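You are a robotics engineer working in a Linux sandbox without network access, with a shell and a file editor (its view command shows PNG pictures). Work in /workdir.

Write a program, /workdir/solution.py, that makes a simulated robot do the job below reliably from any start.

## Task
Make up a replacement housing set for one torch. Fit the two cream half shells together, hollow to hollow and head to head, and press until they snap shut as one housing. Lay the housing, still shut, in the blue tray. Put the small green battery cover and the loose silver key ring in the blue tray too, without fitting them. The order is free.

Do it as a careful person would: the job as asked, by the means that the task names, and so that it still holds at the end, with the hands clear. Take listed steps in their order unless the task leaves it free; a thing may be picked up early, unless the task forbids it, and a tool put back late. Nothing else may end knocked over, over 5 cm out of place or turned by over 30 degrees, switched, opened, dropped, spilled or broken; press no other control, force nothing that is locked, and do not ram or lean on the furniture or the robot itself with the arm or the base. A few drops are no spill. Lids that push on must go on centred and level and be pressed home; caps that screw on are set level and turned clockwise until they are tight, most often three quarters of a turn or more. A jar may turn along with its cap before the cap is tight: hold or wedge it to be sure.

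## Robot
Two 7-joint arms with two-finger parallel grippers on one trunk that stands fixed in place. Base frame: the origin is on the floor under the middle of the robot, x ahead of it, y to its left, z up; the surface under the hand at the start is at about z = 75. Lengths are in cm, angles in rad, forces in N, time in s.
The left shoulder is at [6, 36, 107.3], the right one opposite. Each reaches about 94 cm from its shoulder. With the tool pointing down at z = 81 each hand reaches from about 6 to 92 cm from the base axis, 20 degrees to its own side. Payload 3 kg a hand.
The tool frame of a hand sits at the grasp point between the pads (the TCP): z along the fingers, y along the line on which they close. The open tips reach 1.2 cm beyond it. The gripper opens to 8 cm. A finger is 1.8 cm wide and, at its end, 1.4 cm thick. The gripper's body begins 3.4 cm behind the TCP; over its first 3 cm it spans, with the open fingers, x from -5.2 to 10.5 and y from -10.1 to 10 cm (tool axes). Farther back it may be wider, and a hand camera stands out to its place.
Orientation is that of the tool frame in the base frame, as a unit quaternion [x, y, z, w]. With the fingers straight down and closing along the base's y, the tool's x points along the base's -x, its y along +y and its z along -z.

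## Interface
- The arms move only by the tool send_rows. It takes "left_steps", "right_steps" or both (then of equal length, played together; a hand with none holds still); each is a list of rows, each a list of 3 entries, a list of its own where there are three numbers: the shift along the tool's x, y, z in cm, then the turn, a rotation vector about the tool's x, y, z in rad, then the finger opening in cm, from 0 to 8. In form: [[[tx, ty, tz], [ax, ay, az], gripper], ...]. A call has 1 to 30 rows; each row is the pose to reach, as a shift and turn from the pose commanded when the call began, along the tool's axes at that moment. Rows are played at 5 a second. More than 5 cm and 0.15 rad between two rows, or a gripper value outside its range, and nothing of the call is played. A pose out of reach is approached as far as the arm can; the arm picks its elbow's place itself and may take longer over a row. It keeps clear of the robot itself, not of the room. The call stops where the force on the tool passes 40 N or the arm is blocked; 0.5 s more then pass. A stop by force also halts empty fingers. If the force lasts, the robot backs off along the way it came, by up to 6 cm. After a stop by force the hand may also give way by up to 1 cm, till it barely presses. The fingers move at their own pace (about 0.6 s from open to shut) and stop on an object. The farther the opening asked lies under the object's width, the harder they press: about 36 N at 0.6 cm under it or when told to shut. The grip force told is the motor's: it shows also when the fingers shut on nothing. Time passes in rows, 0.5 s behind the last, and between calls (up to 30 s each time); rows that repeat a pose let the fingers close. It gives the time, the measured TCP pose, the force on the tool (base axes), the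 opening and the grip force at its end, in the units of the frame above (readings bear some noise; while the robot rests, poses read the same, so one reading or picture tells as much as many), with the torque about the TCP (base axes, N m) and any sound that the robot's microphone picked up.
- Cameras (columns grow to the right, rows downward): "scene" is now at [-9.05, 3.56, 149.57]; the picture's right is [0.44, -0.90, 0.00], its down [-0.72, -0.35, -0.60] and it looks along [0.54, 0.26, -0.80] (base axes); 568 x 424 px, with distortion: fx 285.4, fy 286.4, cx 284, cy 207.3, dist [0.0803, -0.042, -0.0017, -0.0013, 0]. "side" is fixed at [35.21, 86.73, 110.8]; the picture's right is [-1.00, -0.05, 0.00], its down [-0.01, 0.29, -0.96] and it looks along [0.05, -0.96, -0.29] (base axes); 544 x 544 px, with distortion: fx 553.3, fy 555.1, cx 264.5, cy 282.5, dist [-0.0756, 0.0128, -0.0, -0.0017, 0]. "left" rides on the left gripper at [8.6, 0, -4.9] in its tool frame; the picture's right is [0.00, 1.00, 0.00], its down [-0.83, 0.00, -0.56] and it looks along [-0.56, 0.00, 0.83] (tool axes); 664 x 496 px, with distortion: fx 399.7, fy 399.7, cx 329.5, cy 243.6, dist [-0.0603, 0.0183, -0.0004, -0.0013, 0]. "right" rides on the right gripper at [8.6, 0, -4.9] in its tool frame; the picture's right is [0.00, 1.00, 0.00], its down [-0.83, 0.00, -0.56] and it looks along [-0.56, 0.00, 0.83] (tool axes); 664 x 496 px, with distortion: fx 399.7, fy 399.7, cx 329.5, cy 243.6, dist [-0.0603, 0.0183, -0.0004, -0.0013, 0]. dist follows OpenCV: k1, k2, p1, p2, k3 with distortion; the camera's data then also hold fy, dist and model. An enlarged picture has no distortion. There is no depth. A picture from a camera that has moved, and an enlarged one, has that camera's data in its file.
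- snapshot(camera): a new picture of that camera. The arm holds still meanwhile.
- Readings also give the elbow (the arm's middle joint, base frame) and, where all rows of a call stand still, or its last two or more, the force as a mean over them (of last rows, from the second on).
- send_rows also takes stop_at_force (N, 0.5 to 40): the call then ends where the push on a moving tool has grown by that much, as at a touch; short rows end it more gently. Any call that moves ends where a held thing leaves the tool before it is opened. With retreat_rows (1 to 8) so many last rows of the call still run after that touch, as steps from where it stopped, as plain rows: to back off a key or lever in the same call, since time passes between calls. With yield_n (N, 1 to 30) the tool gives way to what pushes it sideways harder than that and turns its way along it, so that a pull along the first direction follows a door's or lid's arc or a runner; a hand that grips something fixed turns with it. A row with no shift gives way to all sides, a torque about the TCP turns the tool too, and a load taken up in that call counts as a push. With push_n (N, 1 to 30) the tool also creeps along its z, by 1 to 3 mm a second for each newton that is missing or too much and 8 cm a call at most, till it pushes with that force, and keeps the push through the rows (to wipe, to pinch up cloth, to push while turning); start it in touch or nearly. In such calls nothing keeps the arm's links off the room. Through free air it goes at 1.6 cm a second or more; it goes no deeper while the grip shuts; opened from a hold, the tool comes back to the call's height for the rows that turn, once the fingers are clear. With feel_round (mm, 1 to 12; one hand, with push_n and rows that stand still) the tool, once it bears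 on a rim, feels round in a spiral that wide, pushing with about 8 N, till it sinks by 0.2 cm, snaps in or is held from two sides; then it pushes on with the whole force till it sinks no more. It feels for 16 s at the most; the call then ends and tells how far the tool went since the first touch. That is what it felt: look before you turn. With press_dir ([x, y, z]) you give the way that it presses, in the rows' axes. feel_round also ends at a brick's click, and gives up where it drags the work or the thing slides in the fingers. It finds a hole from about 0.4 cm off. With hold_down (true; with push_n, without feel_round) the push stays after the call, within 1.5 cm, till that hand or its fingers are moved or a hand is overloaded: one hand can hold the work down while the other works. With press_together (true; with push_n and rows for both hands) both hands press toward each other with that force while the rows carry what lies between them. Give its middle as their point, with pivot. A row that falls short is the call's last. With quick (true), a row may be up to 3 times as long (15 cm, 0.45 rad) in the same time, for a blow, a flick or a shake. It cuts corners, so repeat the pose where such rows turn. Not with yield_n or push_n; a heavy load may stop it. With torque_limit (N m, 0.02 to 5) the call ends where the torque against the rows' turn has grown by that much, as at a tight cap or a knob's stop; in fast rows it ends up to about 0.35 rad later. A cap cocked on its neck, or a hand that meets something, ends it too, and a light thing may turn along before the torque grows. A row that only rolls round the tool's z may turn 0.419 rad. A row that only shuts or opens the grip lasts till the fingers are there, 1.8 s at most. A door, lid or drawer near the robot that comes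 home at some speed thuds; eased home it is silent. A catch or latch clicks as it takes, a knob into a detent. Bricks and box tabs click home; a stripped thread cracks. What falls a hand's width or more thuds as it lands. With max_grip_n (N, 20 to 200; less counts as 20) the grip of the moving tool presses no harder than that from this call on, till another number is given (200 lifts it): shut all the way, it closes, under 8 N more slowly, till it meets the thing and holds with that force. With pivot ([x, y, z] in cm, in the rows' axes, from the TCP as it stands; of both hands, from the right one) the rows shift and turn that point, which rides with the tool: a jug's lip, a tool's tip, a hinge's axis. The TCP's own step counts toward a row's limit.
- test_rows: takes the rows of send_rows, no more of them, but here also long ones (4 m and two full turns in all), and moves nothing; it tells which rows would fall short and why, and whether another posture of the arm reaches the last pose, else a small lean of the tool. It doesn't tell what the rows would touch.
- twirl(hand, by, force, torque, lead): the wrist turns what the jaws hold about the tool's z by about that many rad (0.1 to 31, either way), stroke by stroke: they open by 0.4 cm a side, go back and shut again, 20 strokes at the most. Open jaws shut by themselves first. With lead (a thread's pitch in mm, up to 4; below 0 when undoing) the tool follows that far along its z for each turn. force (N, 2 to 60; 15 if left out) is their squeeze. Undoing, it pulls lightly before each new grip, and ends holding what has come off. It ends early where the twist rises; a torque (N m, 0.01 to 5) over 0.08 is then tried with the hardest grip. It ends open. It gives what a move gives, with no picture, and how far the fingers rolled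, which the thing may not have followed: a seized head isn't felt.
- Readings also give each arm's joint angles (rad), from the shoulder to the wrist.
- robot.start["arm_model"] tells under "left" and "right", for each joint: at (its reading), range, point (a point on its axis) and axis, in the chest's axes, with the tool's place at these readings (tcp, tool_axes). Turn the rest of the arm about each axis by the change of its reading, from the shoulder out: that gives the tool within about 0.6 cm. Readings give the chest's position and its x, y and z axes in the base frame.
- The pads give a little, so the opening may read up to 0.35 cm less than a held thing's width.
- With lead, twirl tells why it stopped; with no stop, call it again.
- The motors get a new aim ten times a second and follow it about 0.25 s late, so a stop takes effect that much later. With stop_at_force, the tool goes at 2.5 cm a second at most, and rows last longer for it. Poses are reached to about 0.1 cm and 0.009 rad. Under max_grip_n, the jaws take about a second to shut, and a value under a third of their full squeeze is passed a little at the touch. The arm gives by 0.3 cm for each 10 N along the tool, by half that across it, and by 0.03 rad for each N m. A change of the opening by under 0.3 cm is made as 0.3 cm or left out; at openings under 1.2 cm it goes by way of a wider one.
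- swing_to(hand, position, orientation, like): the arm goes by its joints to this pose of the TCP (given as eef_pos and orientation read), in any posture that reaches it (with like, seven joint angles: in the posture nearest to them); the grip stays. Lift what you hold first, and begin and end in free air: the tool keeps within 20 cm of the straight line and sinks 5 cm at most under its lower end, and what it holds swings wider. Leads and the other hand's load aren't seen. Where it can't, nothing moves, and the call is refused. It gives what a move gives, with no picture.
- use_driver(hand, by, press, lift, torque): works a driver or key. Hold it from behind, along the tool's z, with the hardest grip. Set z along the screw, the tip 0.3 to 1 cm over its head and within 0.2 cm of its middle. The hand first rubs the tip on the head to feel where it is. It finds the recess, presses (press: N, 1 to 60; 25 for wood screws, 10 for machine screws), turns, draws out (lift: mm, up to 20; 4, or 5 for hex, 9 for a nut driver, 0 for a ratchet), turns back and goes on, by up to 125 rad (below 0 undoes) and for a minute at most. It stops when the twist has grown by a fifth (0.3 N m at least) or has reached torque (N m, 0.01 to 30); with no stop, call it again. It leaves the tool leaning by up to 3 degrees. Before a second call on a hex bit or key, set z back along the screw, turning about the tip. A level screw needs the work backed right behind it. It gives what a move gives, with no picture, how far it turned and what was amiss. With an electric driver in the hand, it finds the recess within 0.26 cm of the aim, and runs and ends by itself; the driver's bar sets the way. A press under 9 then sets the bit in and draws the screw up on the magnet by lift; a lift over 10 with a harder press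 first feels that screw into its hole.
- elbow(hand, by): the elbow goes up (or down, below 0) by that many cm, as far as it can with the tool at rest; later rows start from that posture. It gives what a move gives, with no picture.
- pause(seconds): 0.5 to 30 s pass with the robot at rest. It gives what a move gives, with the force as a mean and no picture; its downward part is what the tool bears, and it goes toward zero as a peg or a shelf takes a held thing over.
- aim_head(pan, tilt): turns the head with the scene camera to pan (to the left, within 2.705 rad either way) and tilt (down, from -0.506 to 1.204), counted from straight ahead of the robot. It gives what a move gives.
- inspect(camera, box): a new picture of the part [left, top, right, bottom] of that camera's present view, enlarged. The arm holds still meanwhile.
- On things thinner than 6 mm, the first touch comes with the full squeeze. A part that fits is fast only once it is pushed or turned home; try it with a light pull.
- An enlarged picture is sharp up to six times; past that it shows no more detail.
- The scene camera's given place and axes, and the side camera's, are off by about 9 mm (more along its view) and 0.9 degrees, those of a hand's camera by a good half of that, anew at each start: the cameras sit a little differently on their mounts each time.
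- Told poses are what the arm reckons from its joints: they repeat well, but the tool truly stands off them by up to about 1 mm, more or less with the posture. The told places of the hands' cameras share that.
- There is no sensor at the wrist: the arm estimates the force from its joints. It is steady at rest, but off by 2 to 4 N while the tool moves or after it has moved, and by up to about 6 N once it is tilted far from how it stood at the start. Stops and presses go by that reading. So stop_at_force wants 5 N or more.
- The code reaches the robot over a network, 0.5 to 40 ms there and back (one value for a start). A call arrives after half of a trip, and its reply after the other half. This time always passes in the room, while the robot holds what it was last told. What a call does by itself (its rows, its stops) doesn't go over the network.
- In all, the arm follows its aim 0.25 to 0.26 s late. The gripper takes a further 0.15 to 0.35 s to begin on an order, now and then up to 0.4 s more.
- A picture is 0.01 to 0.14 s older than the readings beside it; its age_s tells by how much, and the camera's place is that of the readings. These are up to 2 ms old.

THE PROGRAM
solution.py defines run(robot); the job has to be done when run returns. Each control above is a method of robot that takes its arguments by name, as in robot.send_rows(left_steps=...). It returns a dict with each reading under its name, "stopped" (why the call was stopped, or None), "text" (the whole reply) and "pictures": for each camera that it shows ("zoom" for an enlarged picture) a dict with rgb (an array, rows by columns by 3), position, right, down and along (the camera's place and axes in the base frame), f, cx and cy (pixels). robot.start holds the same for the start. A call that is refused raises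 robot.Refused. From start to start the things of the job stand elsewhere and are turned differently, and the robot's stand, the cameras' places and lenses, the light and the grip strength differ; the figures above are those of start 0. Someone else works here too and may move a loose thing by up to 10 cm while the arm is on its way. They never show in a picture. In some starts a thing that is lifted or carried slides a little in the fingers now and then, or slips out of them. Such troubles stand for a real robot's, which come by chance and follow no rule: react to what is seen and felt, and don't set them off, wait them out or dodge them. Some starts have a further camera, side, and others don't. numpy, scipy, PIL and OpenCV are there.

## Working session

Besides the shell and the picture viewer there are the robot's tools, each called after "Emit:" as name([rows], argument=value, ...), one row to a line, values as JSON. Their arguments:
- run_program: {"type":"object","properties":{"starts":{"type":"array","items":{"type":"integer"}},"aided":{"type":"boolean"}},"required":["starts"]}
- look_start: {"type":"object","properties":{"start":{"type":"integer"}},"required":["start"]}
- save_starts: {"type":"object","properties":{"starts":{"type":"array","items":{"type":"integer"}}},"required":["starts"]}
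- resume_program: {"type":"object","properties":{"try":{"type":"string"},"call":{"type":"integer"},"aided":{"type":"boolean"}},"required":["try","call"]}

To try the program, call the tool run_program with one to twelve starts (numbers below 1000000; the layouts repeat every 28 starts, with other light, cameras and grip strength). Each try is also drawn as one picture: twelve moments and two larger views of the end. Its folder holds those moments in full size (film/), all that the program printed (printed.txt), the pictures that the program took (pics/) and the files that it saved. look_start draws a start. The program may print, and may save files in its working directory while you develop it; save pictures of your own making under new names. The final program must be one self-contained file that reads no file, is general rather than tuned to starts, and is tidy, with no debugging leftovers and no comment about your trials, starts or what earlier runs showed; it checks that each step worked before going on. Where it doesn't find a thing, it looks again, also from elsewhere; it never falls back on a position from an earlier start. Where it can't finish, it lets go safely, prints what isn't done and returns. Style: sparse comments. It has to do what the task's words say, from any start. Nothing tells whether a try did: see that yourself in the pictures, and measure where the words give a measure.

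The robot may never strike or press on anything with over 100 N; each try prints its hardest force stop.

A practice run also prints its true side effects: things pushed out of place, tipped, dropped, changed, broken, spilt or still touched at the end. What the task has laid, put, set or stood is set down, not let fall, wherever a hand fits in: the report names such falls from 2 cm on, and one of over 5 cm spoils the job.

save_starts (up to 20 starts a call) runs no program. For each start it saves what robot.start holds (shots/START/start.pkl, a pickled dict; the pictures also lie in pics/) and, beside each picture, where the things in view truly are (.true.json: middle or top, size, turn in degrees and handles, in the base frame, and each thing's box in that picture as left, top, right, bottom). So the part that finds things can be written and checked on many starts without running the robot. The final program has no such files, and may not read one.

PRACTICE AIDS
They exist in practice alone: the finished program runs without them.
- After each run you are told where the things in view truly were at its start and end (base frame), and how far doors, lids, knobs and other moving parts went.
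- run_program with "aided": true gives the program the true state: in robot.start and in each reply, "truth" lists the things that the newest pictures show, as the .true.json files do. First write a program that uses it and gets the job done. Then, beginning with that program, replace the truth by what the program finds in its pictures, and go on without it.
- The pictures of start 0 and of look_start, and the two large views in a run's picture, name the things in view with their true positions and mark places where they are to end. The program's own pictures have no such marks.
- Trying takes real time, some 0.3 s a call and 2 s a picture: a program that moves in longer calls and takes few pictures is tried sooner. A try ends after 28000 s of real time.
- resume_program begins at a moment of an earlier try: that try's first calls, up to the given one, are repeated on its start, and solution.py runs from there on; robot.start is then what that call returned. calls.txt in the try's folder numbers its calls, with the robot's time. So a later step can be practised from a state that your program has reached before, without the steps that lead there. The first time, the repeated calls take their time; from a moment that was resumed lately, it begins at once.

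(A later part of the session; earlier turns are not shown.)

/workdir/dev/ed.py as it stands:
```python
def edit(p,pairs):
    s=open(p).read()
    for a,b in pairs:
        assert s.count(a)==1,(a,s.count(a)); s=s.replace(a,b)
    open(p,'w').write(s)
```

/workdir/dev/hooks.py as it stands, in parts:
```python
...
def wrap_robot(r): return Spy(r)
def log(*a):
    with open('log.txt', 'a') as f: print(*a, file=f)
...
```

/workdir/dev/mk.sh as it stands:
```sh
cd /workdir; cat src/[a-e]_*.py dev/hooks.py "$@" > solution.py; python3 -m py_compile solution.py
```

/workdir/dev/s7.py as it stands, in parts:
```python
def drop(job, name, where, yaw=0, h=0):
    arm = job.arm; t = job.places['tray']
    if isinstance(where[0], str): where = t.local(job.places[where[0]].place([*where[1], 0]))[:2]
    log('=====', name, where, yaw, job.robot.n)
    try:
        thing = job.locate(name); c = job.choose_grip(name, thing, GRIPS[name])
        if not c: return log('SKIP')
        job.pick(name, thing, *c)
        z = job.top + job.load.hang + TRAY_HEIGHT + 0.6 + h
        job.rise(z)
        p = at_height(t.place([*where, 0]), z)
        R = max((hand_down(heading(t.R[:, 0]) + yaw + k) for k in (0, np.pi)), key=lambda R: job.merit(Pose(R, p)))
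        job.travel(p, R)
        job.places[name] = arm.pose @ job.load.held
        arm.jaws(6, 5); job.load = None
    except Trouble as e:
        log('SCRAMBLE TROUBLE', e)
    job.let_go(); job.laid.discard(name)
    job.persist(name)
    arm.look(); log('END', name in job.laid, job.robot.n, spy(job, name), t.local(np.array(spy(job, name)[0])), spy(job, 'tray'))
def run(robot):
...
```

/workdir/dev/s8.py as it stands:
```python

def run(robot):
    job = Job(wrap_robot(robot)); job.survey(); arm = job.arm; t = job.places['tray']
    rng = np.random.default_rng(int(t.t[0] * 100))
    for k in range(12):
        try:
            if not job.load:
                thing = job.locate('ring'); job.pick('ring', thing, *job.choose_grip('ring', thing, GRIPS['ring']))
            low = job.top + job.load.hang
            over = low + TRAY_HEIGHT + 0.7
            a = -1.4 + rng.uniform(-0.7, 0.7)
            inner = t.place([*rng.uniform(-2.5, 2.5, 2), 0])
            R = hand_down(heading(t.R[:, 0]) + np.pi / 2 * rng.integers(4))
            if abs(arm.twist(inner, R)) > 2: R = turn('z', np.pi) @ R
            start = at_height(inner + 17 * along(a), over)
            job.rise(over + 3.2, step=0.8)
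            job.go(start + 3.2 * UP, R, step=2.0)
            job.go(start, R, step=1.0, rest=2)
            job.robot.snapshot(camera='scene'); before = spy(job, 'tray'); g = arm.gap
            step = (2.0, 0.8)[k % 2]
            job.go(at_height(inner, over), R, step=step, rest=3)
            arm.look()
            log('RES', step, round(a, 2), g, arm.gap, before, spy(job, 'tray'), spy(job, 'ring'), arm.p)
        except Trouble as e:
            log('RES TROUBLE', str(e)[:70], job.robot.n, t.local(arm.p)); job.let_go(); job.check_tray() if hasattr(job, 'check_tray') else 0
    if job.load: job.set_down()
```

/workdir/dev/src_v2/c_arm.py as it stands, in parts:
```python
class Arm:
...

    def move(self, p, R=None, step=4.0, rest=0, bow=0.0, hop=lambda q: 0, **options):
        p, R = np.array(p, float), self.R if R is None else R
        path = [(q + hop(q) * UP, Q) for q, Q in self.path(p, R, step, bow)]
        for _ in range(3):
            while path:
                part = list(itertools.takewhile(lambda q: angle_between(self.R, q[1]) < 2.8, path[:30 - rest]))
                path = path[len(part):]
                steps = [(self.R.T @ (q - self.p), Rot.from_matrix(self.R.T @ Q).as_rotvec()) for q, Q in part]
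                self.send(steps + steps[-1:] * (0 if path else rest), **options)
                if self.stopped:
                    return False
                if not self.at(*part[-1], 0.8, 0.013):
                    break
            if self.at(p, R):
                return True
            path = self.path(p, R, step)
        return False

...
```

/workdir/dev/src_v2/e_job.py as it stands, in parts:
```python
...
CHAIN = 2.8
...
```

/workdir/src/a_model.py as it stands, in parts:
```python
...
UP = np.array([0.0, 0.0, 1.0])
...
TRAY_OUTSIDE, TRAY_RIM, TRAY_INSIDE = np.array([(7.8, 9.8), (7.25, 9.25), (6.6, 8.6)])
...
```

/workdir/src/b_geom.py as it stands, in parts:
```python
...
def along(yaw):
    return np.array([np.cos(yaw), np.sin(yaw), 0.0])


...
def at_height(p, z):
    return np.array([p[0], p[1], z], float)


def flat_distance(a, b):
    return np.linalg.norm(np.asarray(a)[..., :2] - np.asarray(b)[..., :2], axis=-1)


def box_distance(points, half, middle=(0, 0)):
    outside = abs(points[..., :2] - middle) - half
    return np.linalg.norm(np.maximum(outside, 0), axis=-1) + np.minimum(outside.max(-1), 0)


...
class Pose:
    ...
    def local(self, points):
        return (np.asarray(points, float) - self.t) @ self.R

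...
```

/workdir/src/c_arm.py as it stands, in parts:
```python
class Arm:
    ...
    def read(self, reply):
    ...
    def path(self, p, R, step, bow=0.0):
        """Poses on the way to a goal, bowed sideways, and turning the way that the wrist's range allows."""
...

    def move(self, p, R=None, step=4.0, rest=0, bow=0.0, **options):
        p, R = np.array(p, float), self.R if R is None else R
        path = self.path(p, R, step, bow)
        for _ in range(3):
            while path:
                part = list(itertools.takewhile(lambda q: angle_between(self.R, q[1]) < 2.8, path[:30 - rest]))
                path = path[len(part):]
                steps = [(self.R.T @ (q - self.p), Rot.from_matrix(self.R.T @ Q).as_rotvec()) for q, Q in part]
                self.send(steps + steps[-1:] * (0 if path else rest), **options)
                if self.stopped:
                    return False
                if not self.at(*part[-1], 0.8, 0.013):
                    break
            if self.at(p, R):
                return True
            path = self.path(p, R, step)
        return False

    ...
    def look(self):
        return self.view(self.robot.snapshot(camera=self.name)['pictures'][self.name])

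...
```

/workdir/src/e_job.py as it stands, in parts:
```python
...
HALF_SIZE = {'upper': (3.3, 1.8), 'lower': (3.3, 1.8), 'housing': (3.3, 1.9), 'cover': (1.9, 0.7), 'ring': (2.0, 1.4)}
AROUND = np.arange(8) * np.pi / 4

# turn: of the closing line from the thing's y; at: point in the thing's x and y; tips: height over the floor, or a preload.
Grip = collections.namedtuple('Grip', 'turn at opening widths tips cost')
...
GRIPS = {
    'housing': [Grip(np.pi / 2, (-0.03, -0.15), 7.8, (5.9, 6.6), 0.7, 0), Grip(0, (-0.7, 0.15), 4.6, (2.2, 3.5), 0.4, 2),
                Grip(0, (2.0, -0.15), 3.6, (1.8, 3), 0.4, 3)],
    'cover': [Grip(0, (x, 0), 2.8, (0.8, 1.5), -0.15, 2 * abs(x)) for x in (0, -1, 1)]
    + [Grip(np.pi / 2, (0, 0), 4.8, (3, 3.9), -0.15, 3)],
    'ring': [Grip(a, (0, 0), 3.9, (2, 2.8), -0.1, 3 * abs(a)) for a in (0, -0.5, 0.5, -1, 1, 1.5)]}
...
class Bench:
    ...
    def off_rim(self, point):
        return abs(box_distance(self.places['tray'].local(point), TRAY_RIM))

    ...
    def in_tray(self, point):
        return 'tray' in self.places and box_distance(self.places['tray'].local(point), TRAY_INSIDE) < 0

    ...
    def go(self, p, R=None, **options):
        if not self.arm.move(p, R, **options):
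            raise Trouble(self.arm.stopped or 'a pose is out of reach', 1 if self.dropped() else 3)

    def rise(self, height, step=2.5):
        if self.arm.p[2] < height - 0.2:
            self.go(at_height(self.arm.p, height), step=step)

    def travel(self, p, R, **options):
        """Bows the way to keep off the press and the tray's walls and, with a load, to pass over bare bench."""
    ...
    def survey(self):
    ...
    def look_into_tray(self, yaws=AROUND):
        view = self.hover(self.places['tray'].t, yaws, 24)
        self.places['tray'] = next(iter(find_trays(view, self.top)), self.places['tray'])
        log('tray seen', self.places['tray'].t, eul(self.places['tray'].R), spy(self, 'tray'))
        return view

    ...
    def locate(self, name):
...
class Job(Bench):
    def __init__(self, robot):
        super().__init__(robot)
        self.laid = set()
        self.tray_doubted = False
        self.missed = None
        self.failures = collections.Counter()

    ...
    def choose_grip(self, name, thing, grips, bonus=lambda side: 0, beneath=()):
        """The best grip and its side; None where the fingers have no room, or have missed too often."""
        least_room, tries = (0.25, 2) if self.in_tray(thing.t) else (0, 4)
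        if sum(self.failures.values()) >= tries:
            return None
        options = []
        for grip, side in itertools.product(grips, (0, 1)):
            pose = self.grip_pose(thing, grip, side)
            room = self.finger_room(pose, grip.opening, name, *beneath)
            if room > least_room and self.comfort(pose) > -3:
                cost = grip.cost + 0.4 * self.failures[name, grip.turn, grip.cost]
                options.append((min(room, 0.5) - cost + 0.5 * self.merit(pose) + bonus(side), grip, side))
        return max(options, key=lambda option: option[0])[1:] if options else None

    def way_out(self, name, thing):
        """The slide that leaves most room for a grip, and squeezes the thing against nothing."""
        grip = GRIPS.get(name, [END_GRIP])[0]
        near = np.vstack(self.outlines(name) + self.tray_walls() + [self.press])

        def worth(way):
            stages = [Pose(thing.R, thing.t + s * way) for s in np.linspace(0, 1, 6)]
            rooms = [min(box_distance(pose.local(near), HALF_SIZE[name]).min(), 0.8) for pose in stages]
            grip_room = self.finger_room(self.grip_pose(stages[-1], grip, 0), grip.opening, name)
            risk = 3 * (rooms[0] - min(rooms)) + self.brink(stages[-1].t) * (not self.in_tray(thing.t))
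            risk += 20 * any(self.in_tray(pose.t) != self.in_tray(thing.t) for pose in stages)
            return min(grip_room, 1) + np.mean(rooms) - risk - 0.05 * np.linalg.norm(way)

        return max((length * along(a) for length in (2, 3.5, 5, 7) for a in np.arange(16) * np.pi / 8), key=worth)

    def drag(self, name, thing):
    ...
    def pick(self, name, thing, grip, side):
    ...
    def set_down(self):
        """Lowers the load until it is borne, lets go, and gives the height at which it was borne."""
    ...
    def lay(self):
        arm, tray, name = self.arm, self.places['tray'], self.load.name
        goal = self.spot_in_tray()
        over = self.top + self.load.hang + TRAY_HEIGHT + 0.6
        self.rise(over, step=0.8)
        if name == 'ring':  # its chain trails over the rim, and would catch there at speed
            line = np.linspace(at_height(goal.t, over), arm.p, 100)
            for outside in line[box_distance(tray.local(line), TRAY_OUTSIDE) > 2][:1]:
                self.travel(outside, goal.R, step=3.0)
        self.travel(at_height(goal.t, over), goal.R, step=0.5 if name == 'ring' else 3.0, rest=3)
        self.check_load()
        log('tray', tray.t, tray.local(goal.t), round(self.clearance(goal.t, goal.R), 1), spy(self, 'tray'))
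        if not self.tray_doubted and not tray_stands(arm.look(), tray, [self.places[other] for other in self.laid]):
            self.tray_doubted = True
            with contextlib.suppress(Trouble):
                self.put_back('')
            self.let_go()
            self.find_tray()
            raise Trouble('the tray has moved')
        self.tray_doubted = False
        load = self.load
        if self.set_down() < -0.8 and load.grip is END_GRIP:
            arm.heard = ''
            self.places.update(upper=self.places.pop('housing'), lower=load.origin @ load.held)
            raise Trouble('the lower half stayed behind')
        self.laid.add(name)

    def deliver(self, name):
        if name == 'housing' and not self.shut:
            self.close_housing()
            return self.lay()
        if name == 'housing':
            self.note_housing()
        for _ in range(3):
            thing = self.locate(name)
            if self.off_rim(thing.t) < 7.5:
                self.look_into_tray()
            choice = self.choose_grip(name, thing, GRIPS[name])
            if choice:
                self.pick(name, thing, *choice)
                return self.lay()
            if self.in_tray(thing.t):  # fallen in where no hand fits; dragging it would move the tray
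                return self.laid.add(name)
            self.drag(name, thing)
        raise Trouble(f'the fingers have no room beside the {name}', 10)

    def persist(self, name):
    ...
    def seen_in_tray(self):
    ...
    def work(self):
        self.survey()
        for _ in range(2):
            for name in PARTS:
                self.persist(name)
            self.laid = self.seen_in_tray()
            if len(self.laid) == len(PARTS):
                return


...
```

```bash
cd /workdir; python3 - <<'E'
s8=open('dev/s8.py').read(); s7=open('dev/s7.py').read()
cross=s8.replace("def run(robot):\n    job = Job(wrap_robot(robot)); job.survey(); arm","def cross(job):\n    arm").replace("step = (2.0, 0.8)[k % 2]","step = 0.5").replace("range(12)","range(14)").replace("start = at_height(inner + 17 * along(a), over)","start = at_height(inner + 15 * along(a), over)").replace("TRAY_HEIGHT + 0.7","TRAY_HEIGHT + 0.6")
cross=cross.replace("            job.go(start, R, step=1.0, rest=2)\n","            job.go(start, R, step=1.0, rest=2)\n            if k % 2: job.set_down(); thing = job.locate('ring'); job.pick('ring', thing, *job.choose_grip('ring', thing, GRIPS['ring'])); job.rise(over, step=0.8)\n")
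cross=cross.replace("except Trouble as e","except (Trouble, TypeError) as e")
drop=s7[:s7.index('def run')]
run='''
def run(robot):
    job = Job(wrap_robot(robot)); job.survey()
    job.persist('housing'); job.persist('cover')
    t = job.places['tray']
    s = np.sign(t.local(np.array([6, -36, 75.]))[:2])
    for a in [('ring', s * (8.8, 3), 0.5), ('ring', s * (2, 10.6), 0), ('ring', s * (8.2, -2), 1.0), ('cover', s * (8.6, 0), 1.57), ('cover', s * (0, 10.4), 0),
              ('housing', s * (9.3, 0), 0), ('ring', s * (1, 9.3), 1.0), ('cover', ('housing', (0, 1.0)), 0), ('ring', s * (6, 2), 0), ('housing', s * (4.5, 4), 0.4),
              ('cover', s * (5.6, 7.4), 0.2), ('ring', ('housing', (-1, 0.8)), 0)]:
        drop(job, *a)
    log(job.seen_in_tray())
'''
open('dev/s9.py','w').write(drop+run)
open('dev/s8.py','w').write(cross+"def run(robot):\n    job = Job(wrap_robot(robot)); job.survey(); cross(job)\n")
E
sh dev/mk.sh dev/s8.py
```

```text
(no output)
```

Emit:
run_program(starts=[5,7,13], aided=true)

```text
start 5: the program ran to its end; ended at 461 s after 251 calls; force stops 0; side effects: none; picture: runs/039_start5/film.png
truly, at the start (base frame, cm): lower shell middle [42.5, -36.4, 75.7], turned 54.0 degrees; blue parts tray top [49.9, 16.7, 75.3], turned 41.0 degrees; battery cover middle [60.9, -8.8, 75.2], turned 75.0 degrees; blue parts tray middle [49.9, 16.7, 77.0], turned 41.0 degrees; key ring middle [64.2, -20.2, 75.1], turned -120.0 degrees; press lever middle [68.9, 26.2, 100.2], turned to -0.0 degrees (shut 0.0, open 100.0); press ram middle [74.0, 22.0, 91.0], slid to -0.0 (shut 0.0, open 5.2); screw jar middle [61.0, 41.0, 78.0], turned 90.0 degrees; torch button middle [68.0, 36.3, 76.4], slid to -0.0 (shut 0.0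, open 0.1); torch middle [69.0, 37.0, 76.2], turned 159.0 degrees; mating upper half middle [52.8, -3.0, 75.7], turned 90.0 degrees; light module middle [73.1, -26.9, 75.5], turned -96.0 degrees; steel parts dish middle [45.0, 47.0, 76.7], turned 90.0 degrees; torch middle [72.8, -45.2, 76.2], turned 64.0 degrees; light module middle [73.4, -21.1, 75.7], turned -131.0 degrees; light module middle [77.0, -30.9, 75.5], turned -80.0 degrees
truly, at the end (base frame, cm): lower shell middle [42.5, -36.4, 75.7], turned 54.0 degrees; blue parts tray top [49.3, 17.9, 75.3], turned 42.0 degrees; battery cover middle [60.9, -8.8, 75.2], turned 75.0 degrees; blue parts tray middle [49.3, 17.9, 77.0], turned 42.0 degrees; key ring middle [51.6, 16.4, 75.5], turned -128.0 degrees; mating upper half middle [52.9, -3.2, 75.7], turned 88.0 degrees; press ram middle [74.0, 22.0, 91.0], slid to -0.0 (shut 0.0, open 5.2); torch button middle [68.0, 36.3, 76.4], slid to -0.0 (shut 0.0, open 0.1); screw jar middle [61.0, 41.0, 78.0], turned 90.0 degrees; press lever middle [68.9, 26.2, 100.2], turned to -0.0 degrees (shut 0.0, open 100.0); torch middle [69.0, 37.0, 76.2], turned 159.0 degrees; steel parts dish middle [45.0, 47.0, 76.7], turned 90.0 degrees; pliers middle [44.9, 58.8, 75.8], turned -180.0 degrees; light tester middle [91.0, 37.0, 78.1], turned 90.0 degrees; kitchen scale middle [71.0, 54.0, 75.9], turned 90.0 degrees; light module middle [73.4, -21.1, 75.7], turned -131.0 degrees
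truly, parts that move: press lever turns from 0 (shut) to 100 (open) degrees: -0 at the start, -0 to -0 on the way, -0 at the end; press ram slides from 0 (shut) to 52 (open) mm: -0 at the start, -0 to -0 on the way, -0 at the end; torch button slides from 0 (shut) to 1 (open) mm: -0 at the start, -0 to -0 on the way, -0 at the end

start 7: the program ran to its end; ended at 470 s after 249 calls; force stops 0; side effects: none; picture: runs/039_start7/film.png
truly, at the start (base frame, cm): lower shell middle [47.9, -11.0, 75.7], turned 13.0 degrees; blue parts tray top [47.0, 16.1, 75.3], turned 135.0 degrees; battery cover middle [69.2, -9.3, 75.2], turned -138.0 degrees; blue parts tray middle [47.0, 16.1, 77.0], turned 135.0 degrees; key ring middle [68.1, -22.5, 75.1], turned -165.0 degrees; press lever middle [73.9, 21.2, 100.2], turned to -0.0 degrees (shut 0.0, open 100.0); press ram middle [79.0, 17.0, 91.0], slid to -0.0 (shut 0.0, open 5.2); screw jar middle [66.0, 36.0, 78.0], turned 90.0 degrees; mating upper half middle [57.8, -8.0, 75.7], turned 90.0 degrees; torch button middle [73.0, 31.2, 76.4], slid to -0.0 (shut 0.0, open 0.1); steel parts dish middle [50.0, 42.0, 76.7], turned 90.0 degrees; torch middle [74.0, 32.0, 76.2], turned 159.0 degrees; light module middle [78.4, -26.1, 75.7], turned -131.0 degrees; light module middle [78.1, -32.0, 75.5], turned -96.0 degrees; light module middle [81.6, -27.7, 75.7], turned -106.0 degrees; light module middle [82.3, -30.5, 75.7], turned 59.0 degrees
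truly, at the end (base frame, cm): lower shell middle [47.9, -11.0, 75.7], turned 13.0 degrees; blue parts tray top [46.8, 20.0, 75.3], turned 146.0 degrees; battery cover middle [69.2, -9.3, 75.2], turned -138.0 degrees; blue parts tray middle [46.8, 20.0, 77.0], turned 146.0 degrees; key ring middle [47.1, 13.6, 75.5], turned 154.0 degrees; mating upper half middle [57.8, -8.0, 75.7], turned 90.0 degrees; steel parts dish middle [50.0, 42.0, 76.7], turned 90.0 degrees; screw jar middle [66.0, 36.0, 78.0], turned 90.0 degrees; torch button middle [73.0, 31.2, 76.4], slid to -0.0 (shut 0.0, open 0.1); torch middle [74.0, 32.0, 76.2], turned 159.0 degrees; press ram middle [79.0, 17.0, 91.0], slid to -0.0 (shut 0.0, open 5.2); press lever middle [73.9, 21.2, 100.2], turned to -0.0 degrees (shut 0.0, open 100.0); pliers middle [49.9, 53.8, 75.8], turned 180.0 degrees
truly, parts that move: press lever turns from 0 (shut) to 100 (open) degrees: -0 at the start, -0 to -0 on the way, -0 at the end; press ram slides from 0 (shut) to 52 (open) mm: -0 at the start, -0 to -0 on the way, -0 at the end; torch button slides from 0 (shut) to 1 (open) mm: -0 at the start, -0 to -0 on the way, -0 at the end; tester power slider slides from 0 (shut) to 10 (open) mm: 0 at the start, 0 to 0 on the way, 0 at the end

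start 13: the program ran to its end; ended at 265 s after 162 calls; force stops 10, the hardest at 53 N; side effects: none; picture: runs/039_start13/film.png
truly, at the start (base frame, cm): lower shell middle [51.2, -18.5, 75.7], turned 134.0 degrees; blue parts tray top [42.7, 24.8, 75.3], turned 88.0 degrees; battery cover middle [68.2, -6.5, 75.2], turned 136.0 degrees; blue parts tray middle [42.7, 24.8, 77.0], turned 88.0 degrees; key ring middle [63.6, -4.5, 75.1], turned -99.0 degrees; press lever middle [68.9, 26.2, 100.2], turned to -0.0 degrees (shut 0.0, open 100.0); press ram middle [74.0, 22.0, 91.0], slid to -0.0 (shut 0.0, open 5.2); light module middle [73.4, -21.1, 75.7], turned -131.0 degrees; light module middle [73.1, -26.9, 75.5], turned -96.0 degrees; light module middle [76.6, -22.7, 75.7], turned -106.0 degrees; screw jar middle [61.0, 41.0, 78.0], turned 90.0 degrees; light module middle [77.3, -25.5, 75.7], turned 59.0 degrees; mating upper half middle [52.8, -3.0, 75.7], turned 90.0 degrees; light module middle [77.0, -30.9, 75.5], turned -80.0 degrees; light module middle [81.3, -23.7, 75.7], turned -144.0 degrees; torch button middle [68.0, 36.3, 76.4], slid to -0.0 (shut 0.0, open 0.1)
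truly, at the end (base frame, cm): lower shell middle [51.2, -18.5, 75.7], turned 134.0 degrees; blue parts tray top [49.5, 28.3, 75.3], turned 88.0 degrees; battery cover middle [68.2, -6.5, 75.2], turned 136.0 degrees; blue parts tray middle [49.5, 28.3, 77.0], turned 88.0 degrees; key ring middle [56.0, 16.8, 75.1], turned 68.0 degrees; press ram middle [74.0, 22.0, 91.0], slid to -0.0 (shut 0.0, open 5.2); mating upper half middle [52.8, -3.0, 75.7], turned 90.0 degrees; press lever middle [68.9, 26.2, 100.2], turned to -0.0 degrees (shut 0.0, open 100.0); torch button middle [68.0, 36.3, 76.4], slid to -0.0 (shut 0.0, open 0.1); torch middle [69.0, 37.0, 76.2], turned 159.0 degrees; screw jar middle [61.0, 41.0, 78.0], turned 90.0 degrees; steel parts dish middle [45.0, 47.0, 76.7], turned 90.0 degrees; light tester middle [91.0, 37.0, 78.1], turned 90.0 degrees; tester power slider middle [85.3, 39.9, 81.7], slid to 0.0 (shut 0.0, open 1.0); pliers middle [44.9, 58.8, 75.8], turned -180.0 degrees; red reject tray middle [96.0, 22.0, 76.7], turned 90.0 degrees
truly, parts that move: press lever turns from 0 (shut) to 100 (open) degrees: -0 at the start, -0 to -0 on the way, -0 at the end; press ram slides from 0 (shut) to 52 (open) mm: -0 at the start, -0 to -0 on the way, -0 at the end; torch button slides from 0 (shut) to 1 (open) mm: -0 at the start, -0 to -0 on the way, -0 at the end; tester power slider slides from 0 (shut) to 10 (open) mm: 0 at the start, 0 to 0 on the way, 0 at the end
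```

```bash
cd /workdir; grep -h RES runs/039_*/log.txt | sed 's/, 77.0//g' | cut -c1-100; sh dev/mk.sh dev/s9.py
```

```text
RES 0.5 -1.04 2.46 2.46 ([42.7, 24.8], 88.0, 0) ([42.7, 24.8], 88.0, 0) ([44.9, 23.0, 79.7], 39.0, 0
RES 0.5 -2.09 2.39 2.39 ([42.7, 24.8], 88.0, 0) ([42.7, 24.8], 88.0, 0) ([44.7, 24.5, 79.7], 166.0, 
RES 0.5 -1.77 2.39 2.39 ([42.7, 24.8], 88.0, 0) ([42.7, 24.8], 88.0, 0) ([40.4, 23.3, 79.8], -14.0, 
RES 0.5 -0.84 2.37 2.37 ([49.5, 28.3], 88.0, 0) ([49.5, 28.3], 88.0, 0) ([42.4, 25.7, 79.7], 68.0, 2
RES 0.5 -1.28 2.37 2.37 ([49.5, 28.3], 88.0, 0) ([49.5, 28.3], 88.0, 0) ([41.9, 23.2, 79.7], 68.0, 2
RES TROUBLE stopped in row 2 (right hand): the force on the tool passed its limit  111 [ -9.396 -15.
RES TROUBLE stopped in row 4 (right hand): the force on the tool passed its limit  117 [ -9.074 -13.
RES TROUBLE stopped in row 5 (right hand): the force on the tool passed its limit  123 [ -8.857 -14.
RES TROUBLE stopped in row 3 (right hand): the force on the tool passed its limit  129 [ -8.965 -13.
RES TROUBLE stopped in row 5 (right hand): the force on the tool passed its limit  135 [ -9.022 -14.
RES TROUBLE stopped in row 5 (right hand): the force on the tool passed its limit  141 [ -9.1   -15.
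RES TROUBLE stopped in row 5 (right hand): the force on the tool passed its limit  147 [ -8.874 -14.
RES TROUBLE stopped in row 3 (right hand): the force on the tool passed its limit  153 [ -8.988 -13.
RES TROUBLE stopped in row 5 (right hand): the force on the tool passed its limit  159 [ -8.94  -14.
RES 0.5 -1.24 2.45 2.45 ([49.9, 16.7], 41.0, 0) ([49.9, 16.7], 41.0, 0) ([48.9, 15.2, 79.7], -8.0, 0
RES 0.5 -1.78 2.42 2.42 ([49.9, 16.7], 41.0, 0) ([49.9, 16.7], 41.0, 0) ([47.4, 16.1, 79.7], -57.0, 
RES 0.5 -1.69 2.42 2.42 ([49.9, 16.7], 41.0, 0) ([49.9, 16.7], 41.0, 0) ([48.4, 15.3, 79.8], -147.0,
RES 0.5 -1.77 2.45 2.45 ([49.9, 16.7], 41.0, 0) ([49.9, 16.7], 41.0, 0) ([52.0, 16.4, 79.8], -135.0,
RES 0.5 -2.07 2.45 2.45 ([49.9, 16.7], 41.0, 0) ([49.9, 16.7], 41.0, 0) ([52.2, 17.3, 79.7], -134.0,
RES 0.5 -0.81 2.39 2.39 ([49.9, 16.7], 41.0, 0) ([49.6, 17.2], 41.0, 0) ([49.7, 17.9, 79.9], 87.0, 7
RES 0.5 -1.18 2.39 2.39 ([49.6, 17.2], 41.0, 0) ([49.1, 18.1], 42.0, 0) ([50.5, 17.0, 79.8], 88.0, 7
RES 0.5 -2.05 2.48 2.42 ([49.1, 18.1], 42.0, 0) ([49.1, 18.1], 42.0, 0) ([48.2, 15.3, 80.1], 38.0, 1
RES 0.5 -1.35 2.42 2.42 ([49.1, 18.1], 42.0, 0) ([49.1, 18.1], 42.0, 0) ([53.1, 15.9, 80.1], 128.0, 
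RES 0.5 -0.72 2.45 2.45 ([49.1, 18.1], 42.0, 0) ([49.1, 18.1], 42.0, 0) ([49.0, 17.8, 79.7], 129.0, 
RES 0.5 -0.76 2.45 2.45 ([49.1, 18.1], 42.0, 0) ([49.1, 18.1], 42.0, 0) ([47.7, 16.2, 79.7], 128.0, 
RES 0.5 -0.74 2.45 2.45 ([49.1, 18.1], 42.0, 0) ([49.0, 18.1], 42.0, 0) ([49.2, 17.4, 79.7], -79.0, 
RES 0.5 -1.61 2.45 2.45 ([49.0, 18.1], 42.0, 0) ([49.0, 18.1], 42.0, 0) ([50.1, 14.7, 79.7], -79.0, 
RES 0.5 -0.89 2.42 2.42 ([49.0, 18.1], 42.0, 0) ([49.0, 18.1], 42.0, 0) ([51.5, 16.5, 79.7], -129.0,
RES 0.5 -1.83 2.37 2.37 ([47.0, 16.1], 135.0, 0) ([47.6, 20.1], 149.0, 0) ([48.7, 15.3, 79.7], -171.
RES 0.5 -1.65 2.41 2.41 ([47.6, 20.1], 149.0, 0) ([47.6, 20.1], 149.0, 0) ([49.0, 14.6, 79.9], -37.0
RES 0.5 -1.51 2.41 2.41 ([47.6, 20.1], 149.0, 0) ([47.6, 20.1], 149.0, 0) ([48.0, 14.1, 79.9], 53.0,
RES 0.5 -1.65 2.44 2.44 ([47.6, 20.1], 149.0, 0) ([47.6, 20.1], 149.0, 0) ([45.5, 15.1, 79.9], -22.0
RES 0.5 -1.31 2.44 2.44 ([47.6, 20.1], 149.0, 0) ([47.6, 20.1], 149.0, 0) ([46.9, 15.0, 79.9], 68.0,
RES 0.5 -0.75 2.46 2.46 ([47.6, 20.1], 149.0, 0) ([47.6, 20.1], 149.0, 0) ([45.9, 16.9, 79.7], 100.0
RES 0.5 -1.47 2.46 2.46 ([47.6, 20.1], 149.0, 0) ([47.6, 20.1], 149.0, 0) ([47.2, 15.6, 79.7], 10.0,
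RES 0.5 -1.42 2.41 2.41 ([47.6, 20.1], 149.0, 0) ([47.6, 20.1], 149.0, 0) ([44.9, 16.1, 79.7], -3.0,
RES 0.5 -1.89 2.41 2.41 ([47.6, 20.1], 149.0, 0) ([47.6, 20.1], 149.0, 0) ([48.1, 15.4, 79.7], -4.0,
RES 0.5 -0.7 2.38 2.38 ([47.6, 20.1], 149.0, 0) ([47.4, 20.2], 149.0, 0) ([46.4, 18.0, 79.7], 151.0,
RES 0.5 -2.04 2.38 2.38 ([47.4, 20.2], 149.0, 0) ([47.4, 20.2], 149.0, 0) ([49.7, 15.6, 79.7], 151.0
RES 0.5 -1.18 2.38 2.37 ([47.4, 20.2], 149.0, 0) ([47.4, 20.3], 149.0, 0) ([47.2, 13.5, 79.7], -173.
RES 0.5 -0.81 2.37 2.37 ([47.4, 20.3], 149.0, 0) ([47.4, 20.3], 149.0, 0) ([48.6, 14.5, 79.8], -172.
RES 0.5 -1.11 2.38 2.38 ([47.4, 20.3], 149.0, 0) ([47.1, 20.5], 147.0, 0) ([47.3, 13.9, 79.7], 155.0
```

```bash
cd /workdir; python3 - <<'E'
from dev.ed import edit
edit('src/c_arm.py',[
("rest=0, bow=0.0, **options):","rest=0, bow=0.0, hop=lambda q: 0, **options):"),
("        path = self.path(p, R, step, bow)\n","        path = [(q + hop(q) * UP, Q) for q, Q in self.path(p, R, step, bow)]\n")])
edit('src/e_job.py',[
("AROUND = np.arange(8) * np.pi / 4\n","AROUND = np.arange(8) * np.pi / 4\nCHAIN = 2.8\n"),
("""        if name == 'ring':  # its chain trails over the rim, and would catch there at speed
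            line = np.linspace(at_height(goal.t, over), arm.p, 100)
            for outside in line[box_distance(tray.local(line), TRAY_OUTSIDE) > 2][:1]:
                self.travel(outside, goal.R, step=3.0)
        self.travel(at_height(goal.t, over), goal.R, step=0.5 if name == 'ring' else 3.0, rest=3)
""","""        chain = CHAIN if name == 'ring' and not self.in_tray(arm.p) else 0  # it would catch on the rim
        self.travel(at_height(goal.t, over), goal.R, step=2.0 if chain else 3.0, rest=3,
                    hop=lambda q: chain * np.clip(1.75 - self.off_rim(q) / 2, 0, 1))
"""),
("""            if self.in_tray(thing.t):  # fallen in where no hand fits; dragging it would move the tray
                return self.laid.add(name)
""","""            tray_shifted = flat_distance(self.places['tray'].t, self.tray_home) > 1.8
            if self.in_tray(thing.t) and (name != 'ring' or tray_shifted):  # fallen in where no hand fits
                return self.laid.add(name)
"""),
("""        return max((length * along(a) for length in (2, 3.5, 5, 7) for a in np.arange(16) * np.pi / 8), key=worth)
""","""        lengths = (2.4,) if self.in_tray(thing.t) else (2, 3.5, 5, 7)  # the tray may slide along
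        return max((length * along(a) for length in lengths for a in np.arange(16) * np.pi / 8), key=worth)
"""),
("""        self.survey()
        for _ in range(2):""","""        self.survey()
        self.tray_home = self.places['tray'].t
        for _ in range(2):"""),
("""        self.tray_doubted = False
        self.missed = None""","""        self.tray_home, self.tray_doubted = None, False
        self.missed = None"""),
("least_room, tries = (0.25, 2) if self.in_tray(thing.t) else (0, 4)\n        if sum(self.failures.values()) >= tries:","if sum(self.failures.values()) >= (2 if self.in_tray(thing.t) else 4):"),
("if room > least_room and","if room > 0.1 and"),
])
s=open('dev/s9.py').read()
s=s.replace("job.survey()\n","job.survey(); job.tray_home = job.places['tray'].t\n").replace("    job.persist(name)\n    arm.look()","    job.tray_home = job.places['tray'].t\n    job.persist(name)\n    arm.look()")
s=s.replace("    arm = job.arm; t = job.places['tray']\n","    arm = job.arm; job.look_into_tray(); t = job.places['tray']\n")
s=s.replace("""[('ring', s * (8.8, 3), 0.5), ('ring', s * (2, 10.6), 0), ('ring', s * (8.2, -2), 1.0),""","""[('ring', s * (8.8, 3), 0.5, 2.8), ('ring', s * (2, 10.6), 0, 2.8), ('ring', s * (5.0, 7.0), 1.0, 2.8),""").replace("('ring', s * (1, 9.3), 1.0)","('ring', s * (1, 7.6), 1.0, 2.8)").replace("('ring', s * (6, 2), 0)","('ring', s * (5.4, 7.4), 0, 1)")
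open('dev/s9.py','w').write(s)
E
sh dev/mk.sh dev/s9.py
```

```text
(no output)
```

Emit:
run_program(starts=[5,7], aided=true)

```text
start 5: the program ran to its end; ended at 1388 s after 792 calls; force stops 0; side effects: key ring was dropped, not set down; battery cover was let fall 4 cm into its place; key ring was let fall 6 cm into its place; picture: runs/040_start5/film.png
truly, at the start (base frame, cm): lower shell middle [42.5, -36.4, 75.7], turned 54.0 degrees; blue parts tray top [49.9, 16.7, 75.3], turned 41.0 degrees; battery cover middle [60.9, -8.8, 75.2], turned 75.0 degrees; blue parts tray middle [49.9, 16.7, 77.0], turned 41.0 degrees; key ring middle [64.2, -20.2, 75.1], turned -120.0 degrees; press lever middle [68.9, 26.2, 100.2], turned to -0.0 degrees (shut 0.0, open 100.0); press ram middle [74.0, 22.0, 91.0], slid to -0.0 (shut 0.0, open 5.2); screw jar middle [61.0, 41.0, 78.0], turned 90.0 degrees; torch button middle [68.0, 36.3, 76.4], slid to -0.0 (shut 0.0, open 0.1); torch middle [69.0, 37.0, 76.2], turned 159.0 degrees; mating upper half middle [52.8, -3.0, 75.7], turned 90.0 degrees; light module middle [73.1, -26.9, 75.5], turned -96.0 degrees; steel parts dish middle [45.0, 47.0, 76.7], turned 90.0 degrees; torch middle [72.8, -45.2, 76.2], turned 64.0 degrees; light module middle [73.4, -21.1, 75.7], turned -131.0 degrees; light module middle [77.0, -30.9, 75.5], turned -80.0 degrees
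truly, at the end (base frame, cm): lower shell middle [48.2, 14.0, 76.1], turned 131.0 degrees; blue parts tray top [50.3, 17.3, 75.3], turned 42.0 degrees; battery cover middle [45.2, 14.3, 75.6], turned 146.0 degrees; blue parts tray middle [50.3, 17.3, 77.0], turned 42.0 degrees; key ring middle [51.9, 7.2, 76.6], turned -142.0 degrees; mating upper half middle [47.9, 13.7, 77.2], turned 131.0 degrees; press lever middle [68.9, 26.2, 100.2], turned to -0.0 degrees (shut 0.0, open 100.0); press ram middle [74.0, 22.0, 91.0], slid to -0.0 (shut 0.0, open 5.2); screw jar middle [61.0, 41.0, 78.0], turned 90.0 degrees; torch button middle [68.0, 36.3, 76.4], slid to -0.0 (shut 0.0, open 0.1); torch middle [69.0, 37.0, 76.2], turned 159.0 degrees; steel parts dish middle [45.0, 47.0, 76.7], turned 90.0 degrees; pliers middle [44.9, 58.8, 75.8], turned -180.0 degrees
truly, parts that move: press lever turns from 0 (shut) to 100 (open) degrees: -0 at the start, -0 to -0 on the way, -0 at the end; press ram slides from 0 (shut) to 52 (open) mm: -0 at the start, -0 to -0 on the way, -0 at the end; torch button slides from 0 (shut) to 1 (open) mm: -0 at the start, -0 to -0 on the way, -0 at the end
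Trying again: the fingers did not reach the bench beside the ring
Trying again: the fingers did not reach the bench beside the ring
Trying again: the fingers did not reach the bench beside the ring
Trying again: the fingers did not reach the bench beside the ring
Trying again: the ring is not to be found
Trying again: the ring is not to be found
Trying again: the ring is not to be found
Trying again: the ring is not to be found
Trying again: the ring is not to be found
Trying again: the ring is not to be found
Trying again: the ring is not to be found
Trying again: the ring is not to be found

start 7: the program ran to its end; ended at 1170 s after 688 calls; force stops 0; side effects: battery cover was let fall 4 cm into its place; picture: runs/040_start7/film.png
truly, at the start (base frame, cm): lower shell middle [47.9, -11.0, 75.7], turned 13.0 degrees; blue parts tray top [47.0, 16.1, 75.3], turned 135.0 degrees; battery cover middle [69.2, -9.3, 75.2], turned -138.0 degrees; blue parts tray middle [47.0, 16.1, 77.0], turned 135.0 degrees; key ring middle [68.1, -22.5, 75.1], turned -165.0 degrees; press lever middle [73.9, 21.2, 100.2], turned to -0.0 degrees (shut 0.0, open 100.0); press ram middle [79.0, 17.0, 91.0], slid to -0.0 (shut 0.0, open 5.2); screw jar middle [66.0, 36.0, 78.0], turned 90.0 degrees; mating upper half middle [57.8, -8.0, 75.7], turned 90.0 degrees; torch button middle [73.0, 31.2, 76.4], slid to -0.0 (shut 0.0, open 0.1); steel parts dish middle [50.0, 42.0, 76.7], turned 90.0 degrees; torch middle [74.0, 32.0, 76.2], turned 159.0 degrees; light module middle [78.4, -26.1, 75.7], turned -131.0 degrees; light module middle [78.1, -32.0, 75.5], turned -96.0 degrees; light module middle [81.6, -27.7, 75.7], turned -106.0 degrees;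 light module middle [82.3, -30.5, 75.7], turned 59.0 degrees
truly, at the end (base frame, cm): lower shell middle [46.5, 22.5, 76.1], turned 45.0 degrees; blue parts tray top [48.2, 19.2, 75.3], turned 135.0 degrees; battery cover middle [44.9, 24.0, 75.6], turned -147.0 degrees; blue parts tray middle [48.2, 19.2, 77.0], turned 135.0 degrees; key ring middle [45.8, 21.7, 77.8], turned -48.0 degrees; mating upper half middle [46.2, 22.8, 77.2], turned 45.0 degrees; steel parts dish middle [50.0, 42.0, 76.7], turned 90.0 degrees; press lever middle [73.9, 21.2, 100.2], turned to -0.0 degrees (shut 0.0, open 100.0); screw jar middle [66.0, 36.0, 78.0], turned 90.0 degrees; press ram middle [79.0, 17.0, 91.0], slid to -0.0 (shut 0.0, open 5.2); torch button middle [73.0, 31.2, 76.4], slid to -0.0 (shut 0.0, open 0.1); torch middle [74.0, 32.0, 76.2], turned 159.0 degrees; pliers middle [49.9, 53.8, 75.8], turned 180.0 degrees; kitchen scale middle [76.0, 49.0, 75.9], turned 90.0 degrees
truly, parts that move: press lever turns from 0 (shut) to 100 (open) degrees: -0 at the start, -0 to -0 on the way, -0 at the end; press ram slides from 0 (shut) to 52 (open) mm: -0 at the start, -0 to -0 on the way, -0 at the end; torch button slides from 0 (shut) to 1 (open) mm: -0 at the start, -0 to -0 on the way, -0 at the end; tester power slider slides from 0 (shut) to 10 (open) mm: 0 at the start, 0 to 0 on the way, 0 at the end
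Trying again: the ring is not held
Trying again: the ring is not held
Trying again: the fingers have no room beside the cover
Trying again: the fingers have no room beside the cover
Trying again: the ring is not to be found
Trying again: the ring is not to be found
```

```bash
cd /workdir; for k in 5 7; do echo "#### $k"; sed -n '/=====/,$p' runs/040_start$k/log.txt | grep '^=====\|^END\|TROUBLE\|^drag\|SKIP\|^{' | sed 's/, 77.0//; s/stopped in row [0-9]* (right hand): //' | cut -c1-120; done
```

```text
#### 5
===== ring [-8.8 -3. ] 0.5 78
drag ring [44.374  9.969 74.988] [-4.95 -4.95  0.  ] -0.45615138720368664 ([44.3, 9.9, 75.1], 56.0, 179)
END True 128 ([52.6, 16.5, 75.5], 14.0, 178) [ 1.96  -2.037  0.527] ([49.8, 16.7], 42.0, 0)
===== ring [ -2.  -10.6] 0 131
TROUBLE the fingers did not reach the bench beside the ring 152 [55.92  5.74 76.56]
TROUBLE the fingers did not reach the bench beside the ring 163 [55.81  5.82 76.57]
TROUBLE the fingers did not reach the bench beside the ring 177 [55.83  5.79 76.53]
TROUBLE the fingers did not reach the bench beside the ring 189 [55.99  5.97 76.53]
drag ring [56.189  6.131 74.988] [ 1.339 -3.234  0.   ] 1.2589109855839316 ([56.1, 6.1, 75.1], -2.0, 2)
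END True 225 ([52.6, 16.9, 75.5], 22.0, 1) [ 2.101 -1.754  0.526] ([49.8, 17.0], 42.0, 0)
===== ring [-5. -7.] 1.0 228
TROUBLE the ring is not to be found 274 [ 53.17 -17.13 106.11]
TROUBLE the ring is not to be found 308 [ 53.15 -17.19 106.15]
END False 312 ([51.5, 6.7, 76.6], -134.0, 99) [-5.669 -8.804  1.625] ([49.8, 16.9], 42.0, 0)
===== cover [-8.6 -0. ] 1.57 315
drag cover [43.449 10.871 74.988] [-3.536 -3.536  0.   ] 0.09880109516810665 ([43.5, 10.8, 75.2], 135.0, 0)
END True 365 ([48.2, 22.2, 75.6], 131.0, 0) [2.221 5.032 0.628] ([50.0, 17.0], 42.0, 0)
===== cover [ -0.  -10.4] 0 368
drag cover [57.11   9.056 74.988] [ 1.913 -4.619  0.   ] -0.2932240565615626 ([57.0, 9.0, 75.2], 50.0, 0)
END True 422 ([51.7, 18.6, 75.6], 40.0, 0) [2.248 0.013 0.62 ] ([50.3, 17.3], 42.0, 0)
===== housing [-9.3 -0. ] 0 425
SKIP
===== ring [-1.  -7.6] 1.0 430
SCRAMBLE TROUBLE the ring is not to be found
TROUBLE the ring is not to be found 495 [ 53.12 -17.2  106.03]
TROUBLE the ring is not to be found 529 [ 53.18 -17.18 106.01]
END False 533 ([51.9, 7.2, 76.6], -142.0, 107) [-5.574 -8.634  1.618] ([50.3, 17.3], 42.0, 0)
===== cover [-4.683 -1.12 ] 0 538
END True 561 ([45.2, 14.3, 75.6], 146.0, 173) [-5.885  1.109  0.627] ([50.3, 17.3], 42.0, 0)
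===== ring [-5.4 -7.4] 0 563
SCRAMBLE TROUBLE the ring is not to be found
TROUBLE the ring is not to be found 628 [ 53.14 -17.25 105.96]
TROUBLE the ring is not to be found 662 [ 53.08 -17.32 105.94]
END False 666 ([51.9, 7.2, 76.6], -142.0, 107) [-5.626 -8.642  1.628] ([50.3, 17.3], 42.0, 0)
===== housing [-4.5 -4. ] 0.4 669
SKIP
===== cover [-5.6 -7.4] 0.2 674
SKIP
===== ring [-4.432 -2.103] 0 678
SCRAMBLE TROUBLE the ring is not to be found
TROUBLE the ring is not to be found 746 [ 53.12 -17.22 106.11]
TROUBLE the ring is not to be found 780 [ 52.96 -17.3  105.98]
END False 784 ([51.9, 7.2, 76.6], -142.0, 107) [-5.62  -8.646  1.615] ([50.3, 17.3], 42.0, 0)
{'housing', 'cover'}
#### 7
===== ring [-8.8  3. ] 0.5 85
drag ring [52.244  8.671 75.017] [ 3.536 -3.536  0.   ] -0.10623352237760075 ([52.2, 8.5, 75.3], -53.0, 171)
END True 135 ([47.3, 11.7, 75.5], 15.0, 180) [-3.273  3.03   0.485] ([47.0, 16.0], 135.0, 0)
===== ring [-2.  10.6] 0 138
drag ring [40.595  6.861 75.017] [ 2.679 -6.467  0.   ] -0.13057619946213306 ([40.6, 6.7, 75.1], -51.0, 1)
END True 193 ([47.6, 11.7, 75.7], 52.0, 8) [-3.497  2.727  0.683] ([47.0, 16.0], 135.0, 0)
===== ring [-5.  7.] 1.0 196
SCRAMBLE TROUBLE the ring is not held
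TROUBLE the ring is not held 225 [47.49 11.42 77.16]
TROUBLE the ring is not held 238 [47.25 11.23 77.18]
drag ring [47.234 10.882 75.017] [0.  2.4 0. ] 1.7395840288295878 ([47.4, 10.8, 75.6], 61.0, 7)
END True 272 ([47.8, 13.8, 75.7], 59.0, 9) [-2.14   1.136  0.674] ([47.1, 17.6], 135.0, 0)
===== cover [-8.6  0. ] 1.57 275
drag cover [53.275 11.365 75.017] [ 1.913 -4.619  0.   ] -0.29038573249906385 ([53.2, 11.4, 75.2], -136.0, 0)
END True 327 ([51.5, 19.2, 75.6], -136.0, 0) [-1.981 -4.157  0.574] ([47.2, 17.6], 134.0, 0)
===== cover [-0.  10.4] 0 330
drag cover [39.984 10.262 75.017] [ 4.95 -4.95  0.  ] -0.8709763748237619 ([39.9, 10.3, 75.2], -47.0, 0)
drag cover [39.935 10.235 75.017] [ 4.95 -4.95  0.  ] -0.8419578284705328 ([39.9, 10.3, 75.2], -47.0, 0)
drag cover [39.997 10.234 75.017] [ 2.679 -6.467  0.   ] -0.6943135748555267 ([39.9, 10.3, 75.2], -47.0, 0)
TROUBLE the fingers have no room beside the cover 375 [40.05  9.88 81.95]
drag cover [40.019 10.258 75.017] [ 2.679 -6.467  0.   ] -0.6470683404055011 ([39.9, 10.3, 75.2], -47.0, 0)
drag cover [39.96  10.28  75.017] [ 2.679 -6.467  0.   ] -0.663077822537991 ([39.9, 10.3, 75.2], -47.0, 0)
drag cover [40.036 10.294 75.017] [ 2.679 -6.467  0.   ] -0.5492215612162988 ([39.9, 10.3, 75.2], -47.0, 0)
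TROUBLE the fingers have no room beside the cover 409 [42.8   3.44 81.72]
END False 413 ([42.5, 3.8, 75.2], -46.0, 0) [-6.615 13.151  0.186] ([47.6, 18.3], 135.0, 0)
===== housing [-9.3  0. ] 0 415
END True 450 ([46.3, 21.2, 76.1], 45.0, 22) [ 2.964 -0.999  1.082] ([47.7, 18.3], 135.0, 0)
===== ring [-1.   7.6] 1.0 453
drag ring [44.269 10.639 75.017] [0.918 2.217 0.   ] 0.2720160645146298 ([44.3, 10.6, 75.5], -77.0, 180)
END True 501 ([45.0, 14.0, 75.5], -65.0, 180) [-1.192  5.028  0.475] ([47.9, 18.4], 136.0, 0)
===== cover [ 4.083 -0.892] 0 504
END True 523 ([44.8, 23.2, 75.6], -146.0, 173) [ 5.493 -1.176  0.583] ([47.9, 18.4], 136.0, 0)
===== ring [-5.4  7.4] 0 525
drag ring [47.302 11.78  75.017] [-0.918  2.217  0.   ] 1.3437881295022343 ([47.4, 11.5, 75.7], -64.0, 8)
drag ring [46.374 13.165 75.017] [0.918 2.217 0.   ] 1.786780182911066 ([46.5, 13.1, 75.7], -79.0, 8)
END True 584 ([44.8, 15.1, 75.7], -96.0, 8) [-0.065  4.68   0.681] ([47.7, 19.1], 135.0, 0)
===== housing [-4.5  4. ] 0.4 587
SKIP
===== cover [-5.6  7.4] 0.2 592
SKIP
===== ring [ 3.062 -0.343] 0 596
TROUBLE the ring is not to be found 644 [ 53.09 -17.22 106.05]
TROUBLE the ring is not to be found 678 [ 53.24 -17.09 106.14]
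END False 682 ([45.8, 21.7, 77.8], -48.0, 2) [ 3.133 -0.364  2.777] ([48.2, 19.2], 135.0, 0)
{'cover', 'housing'}
```

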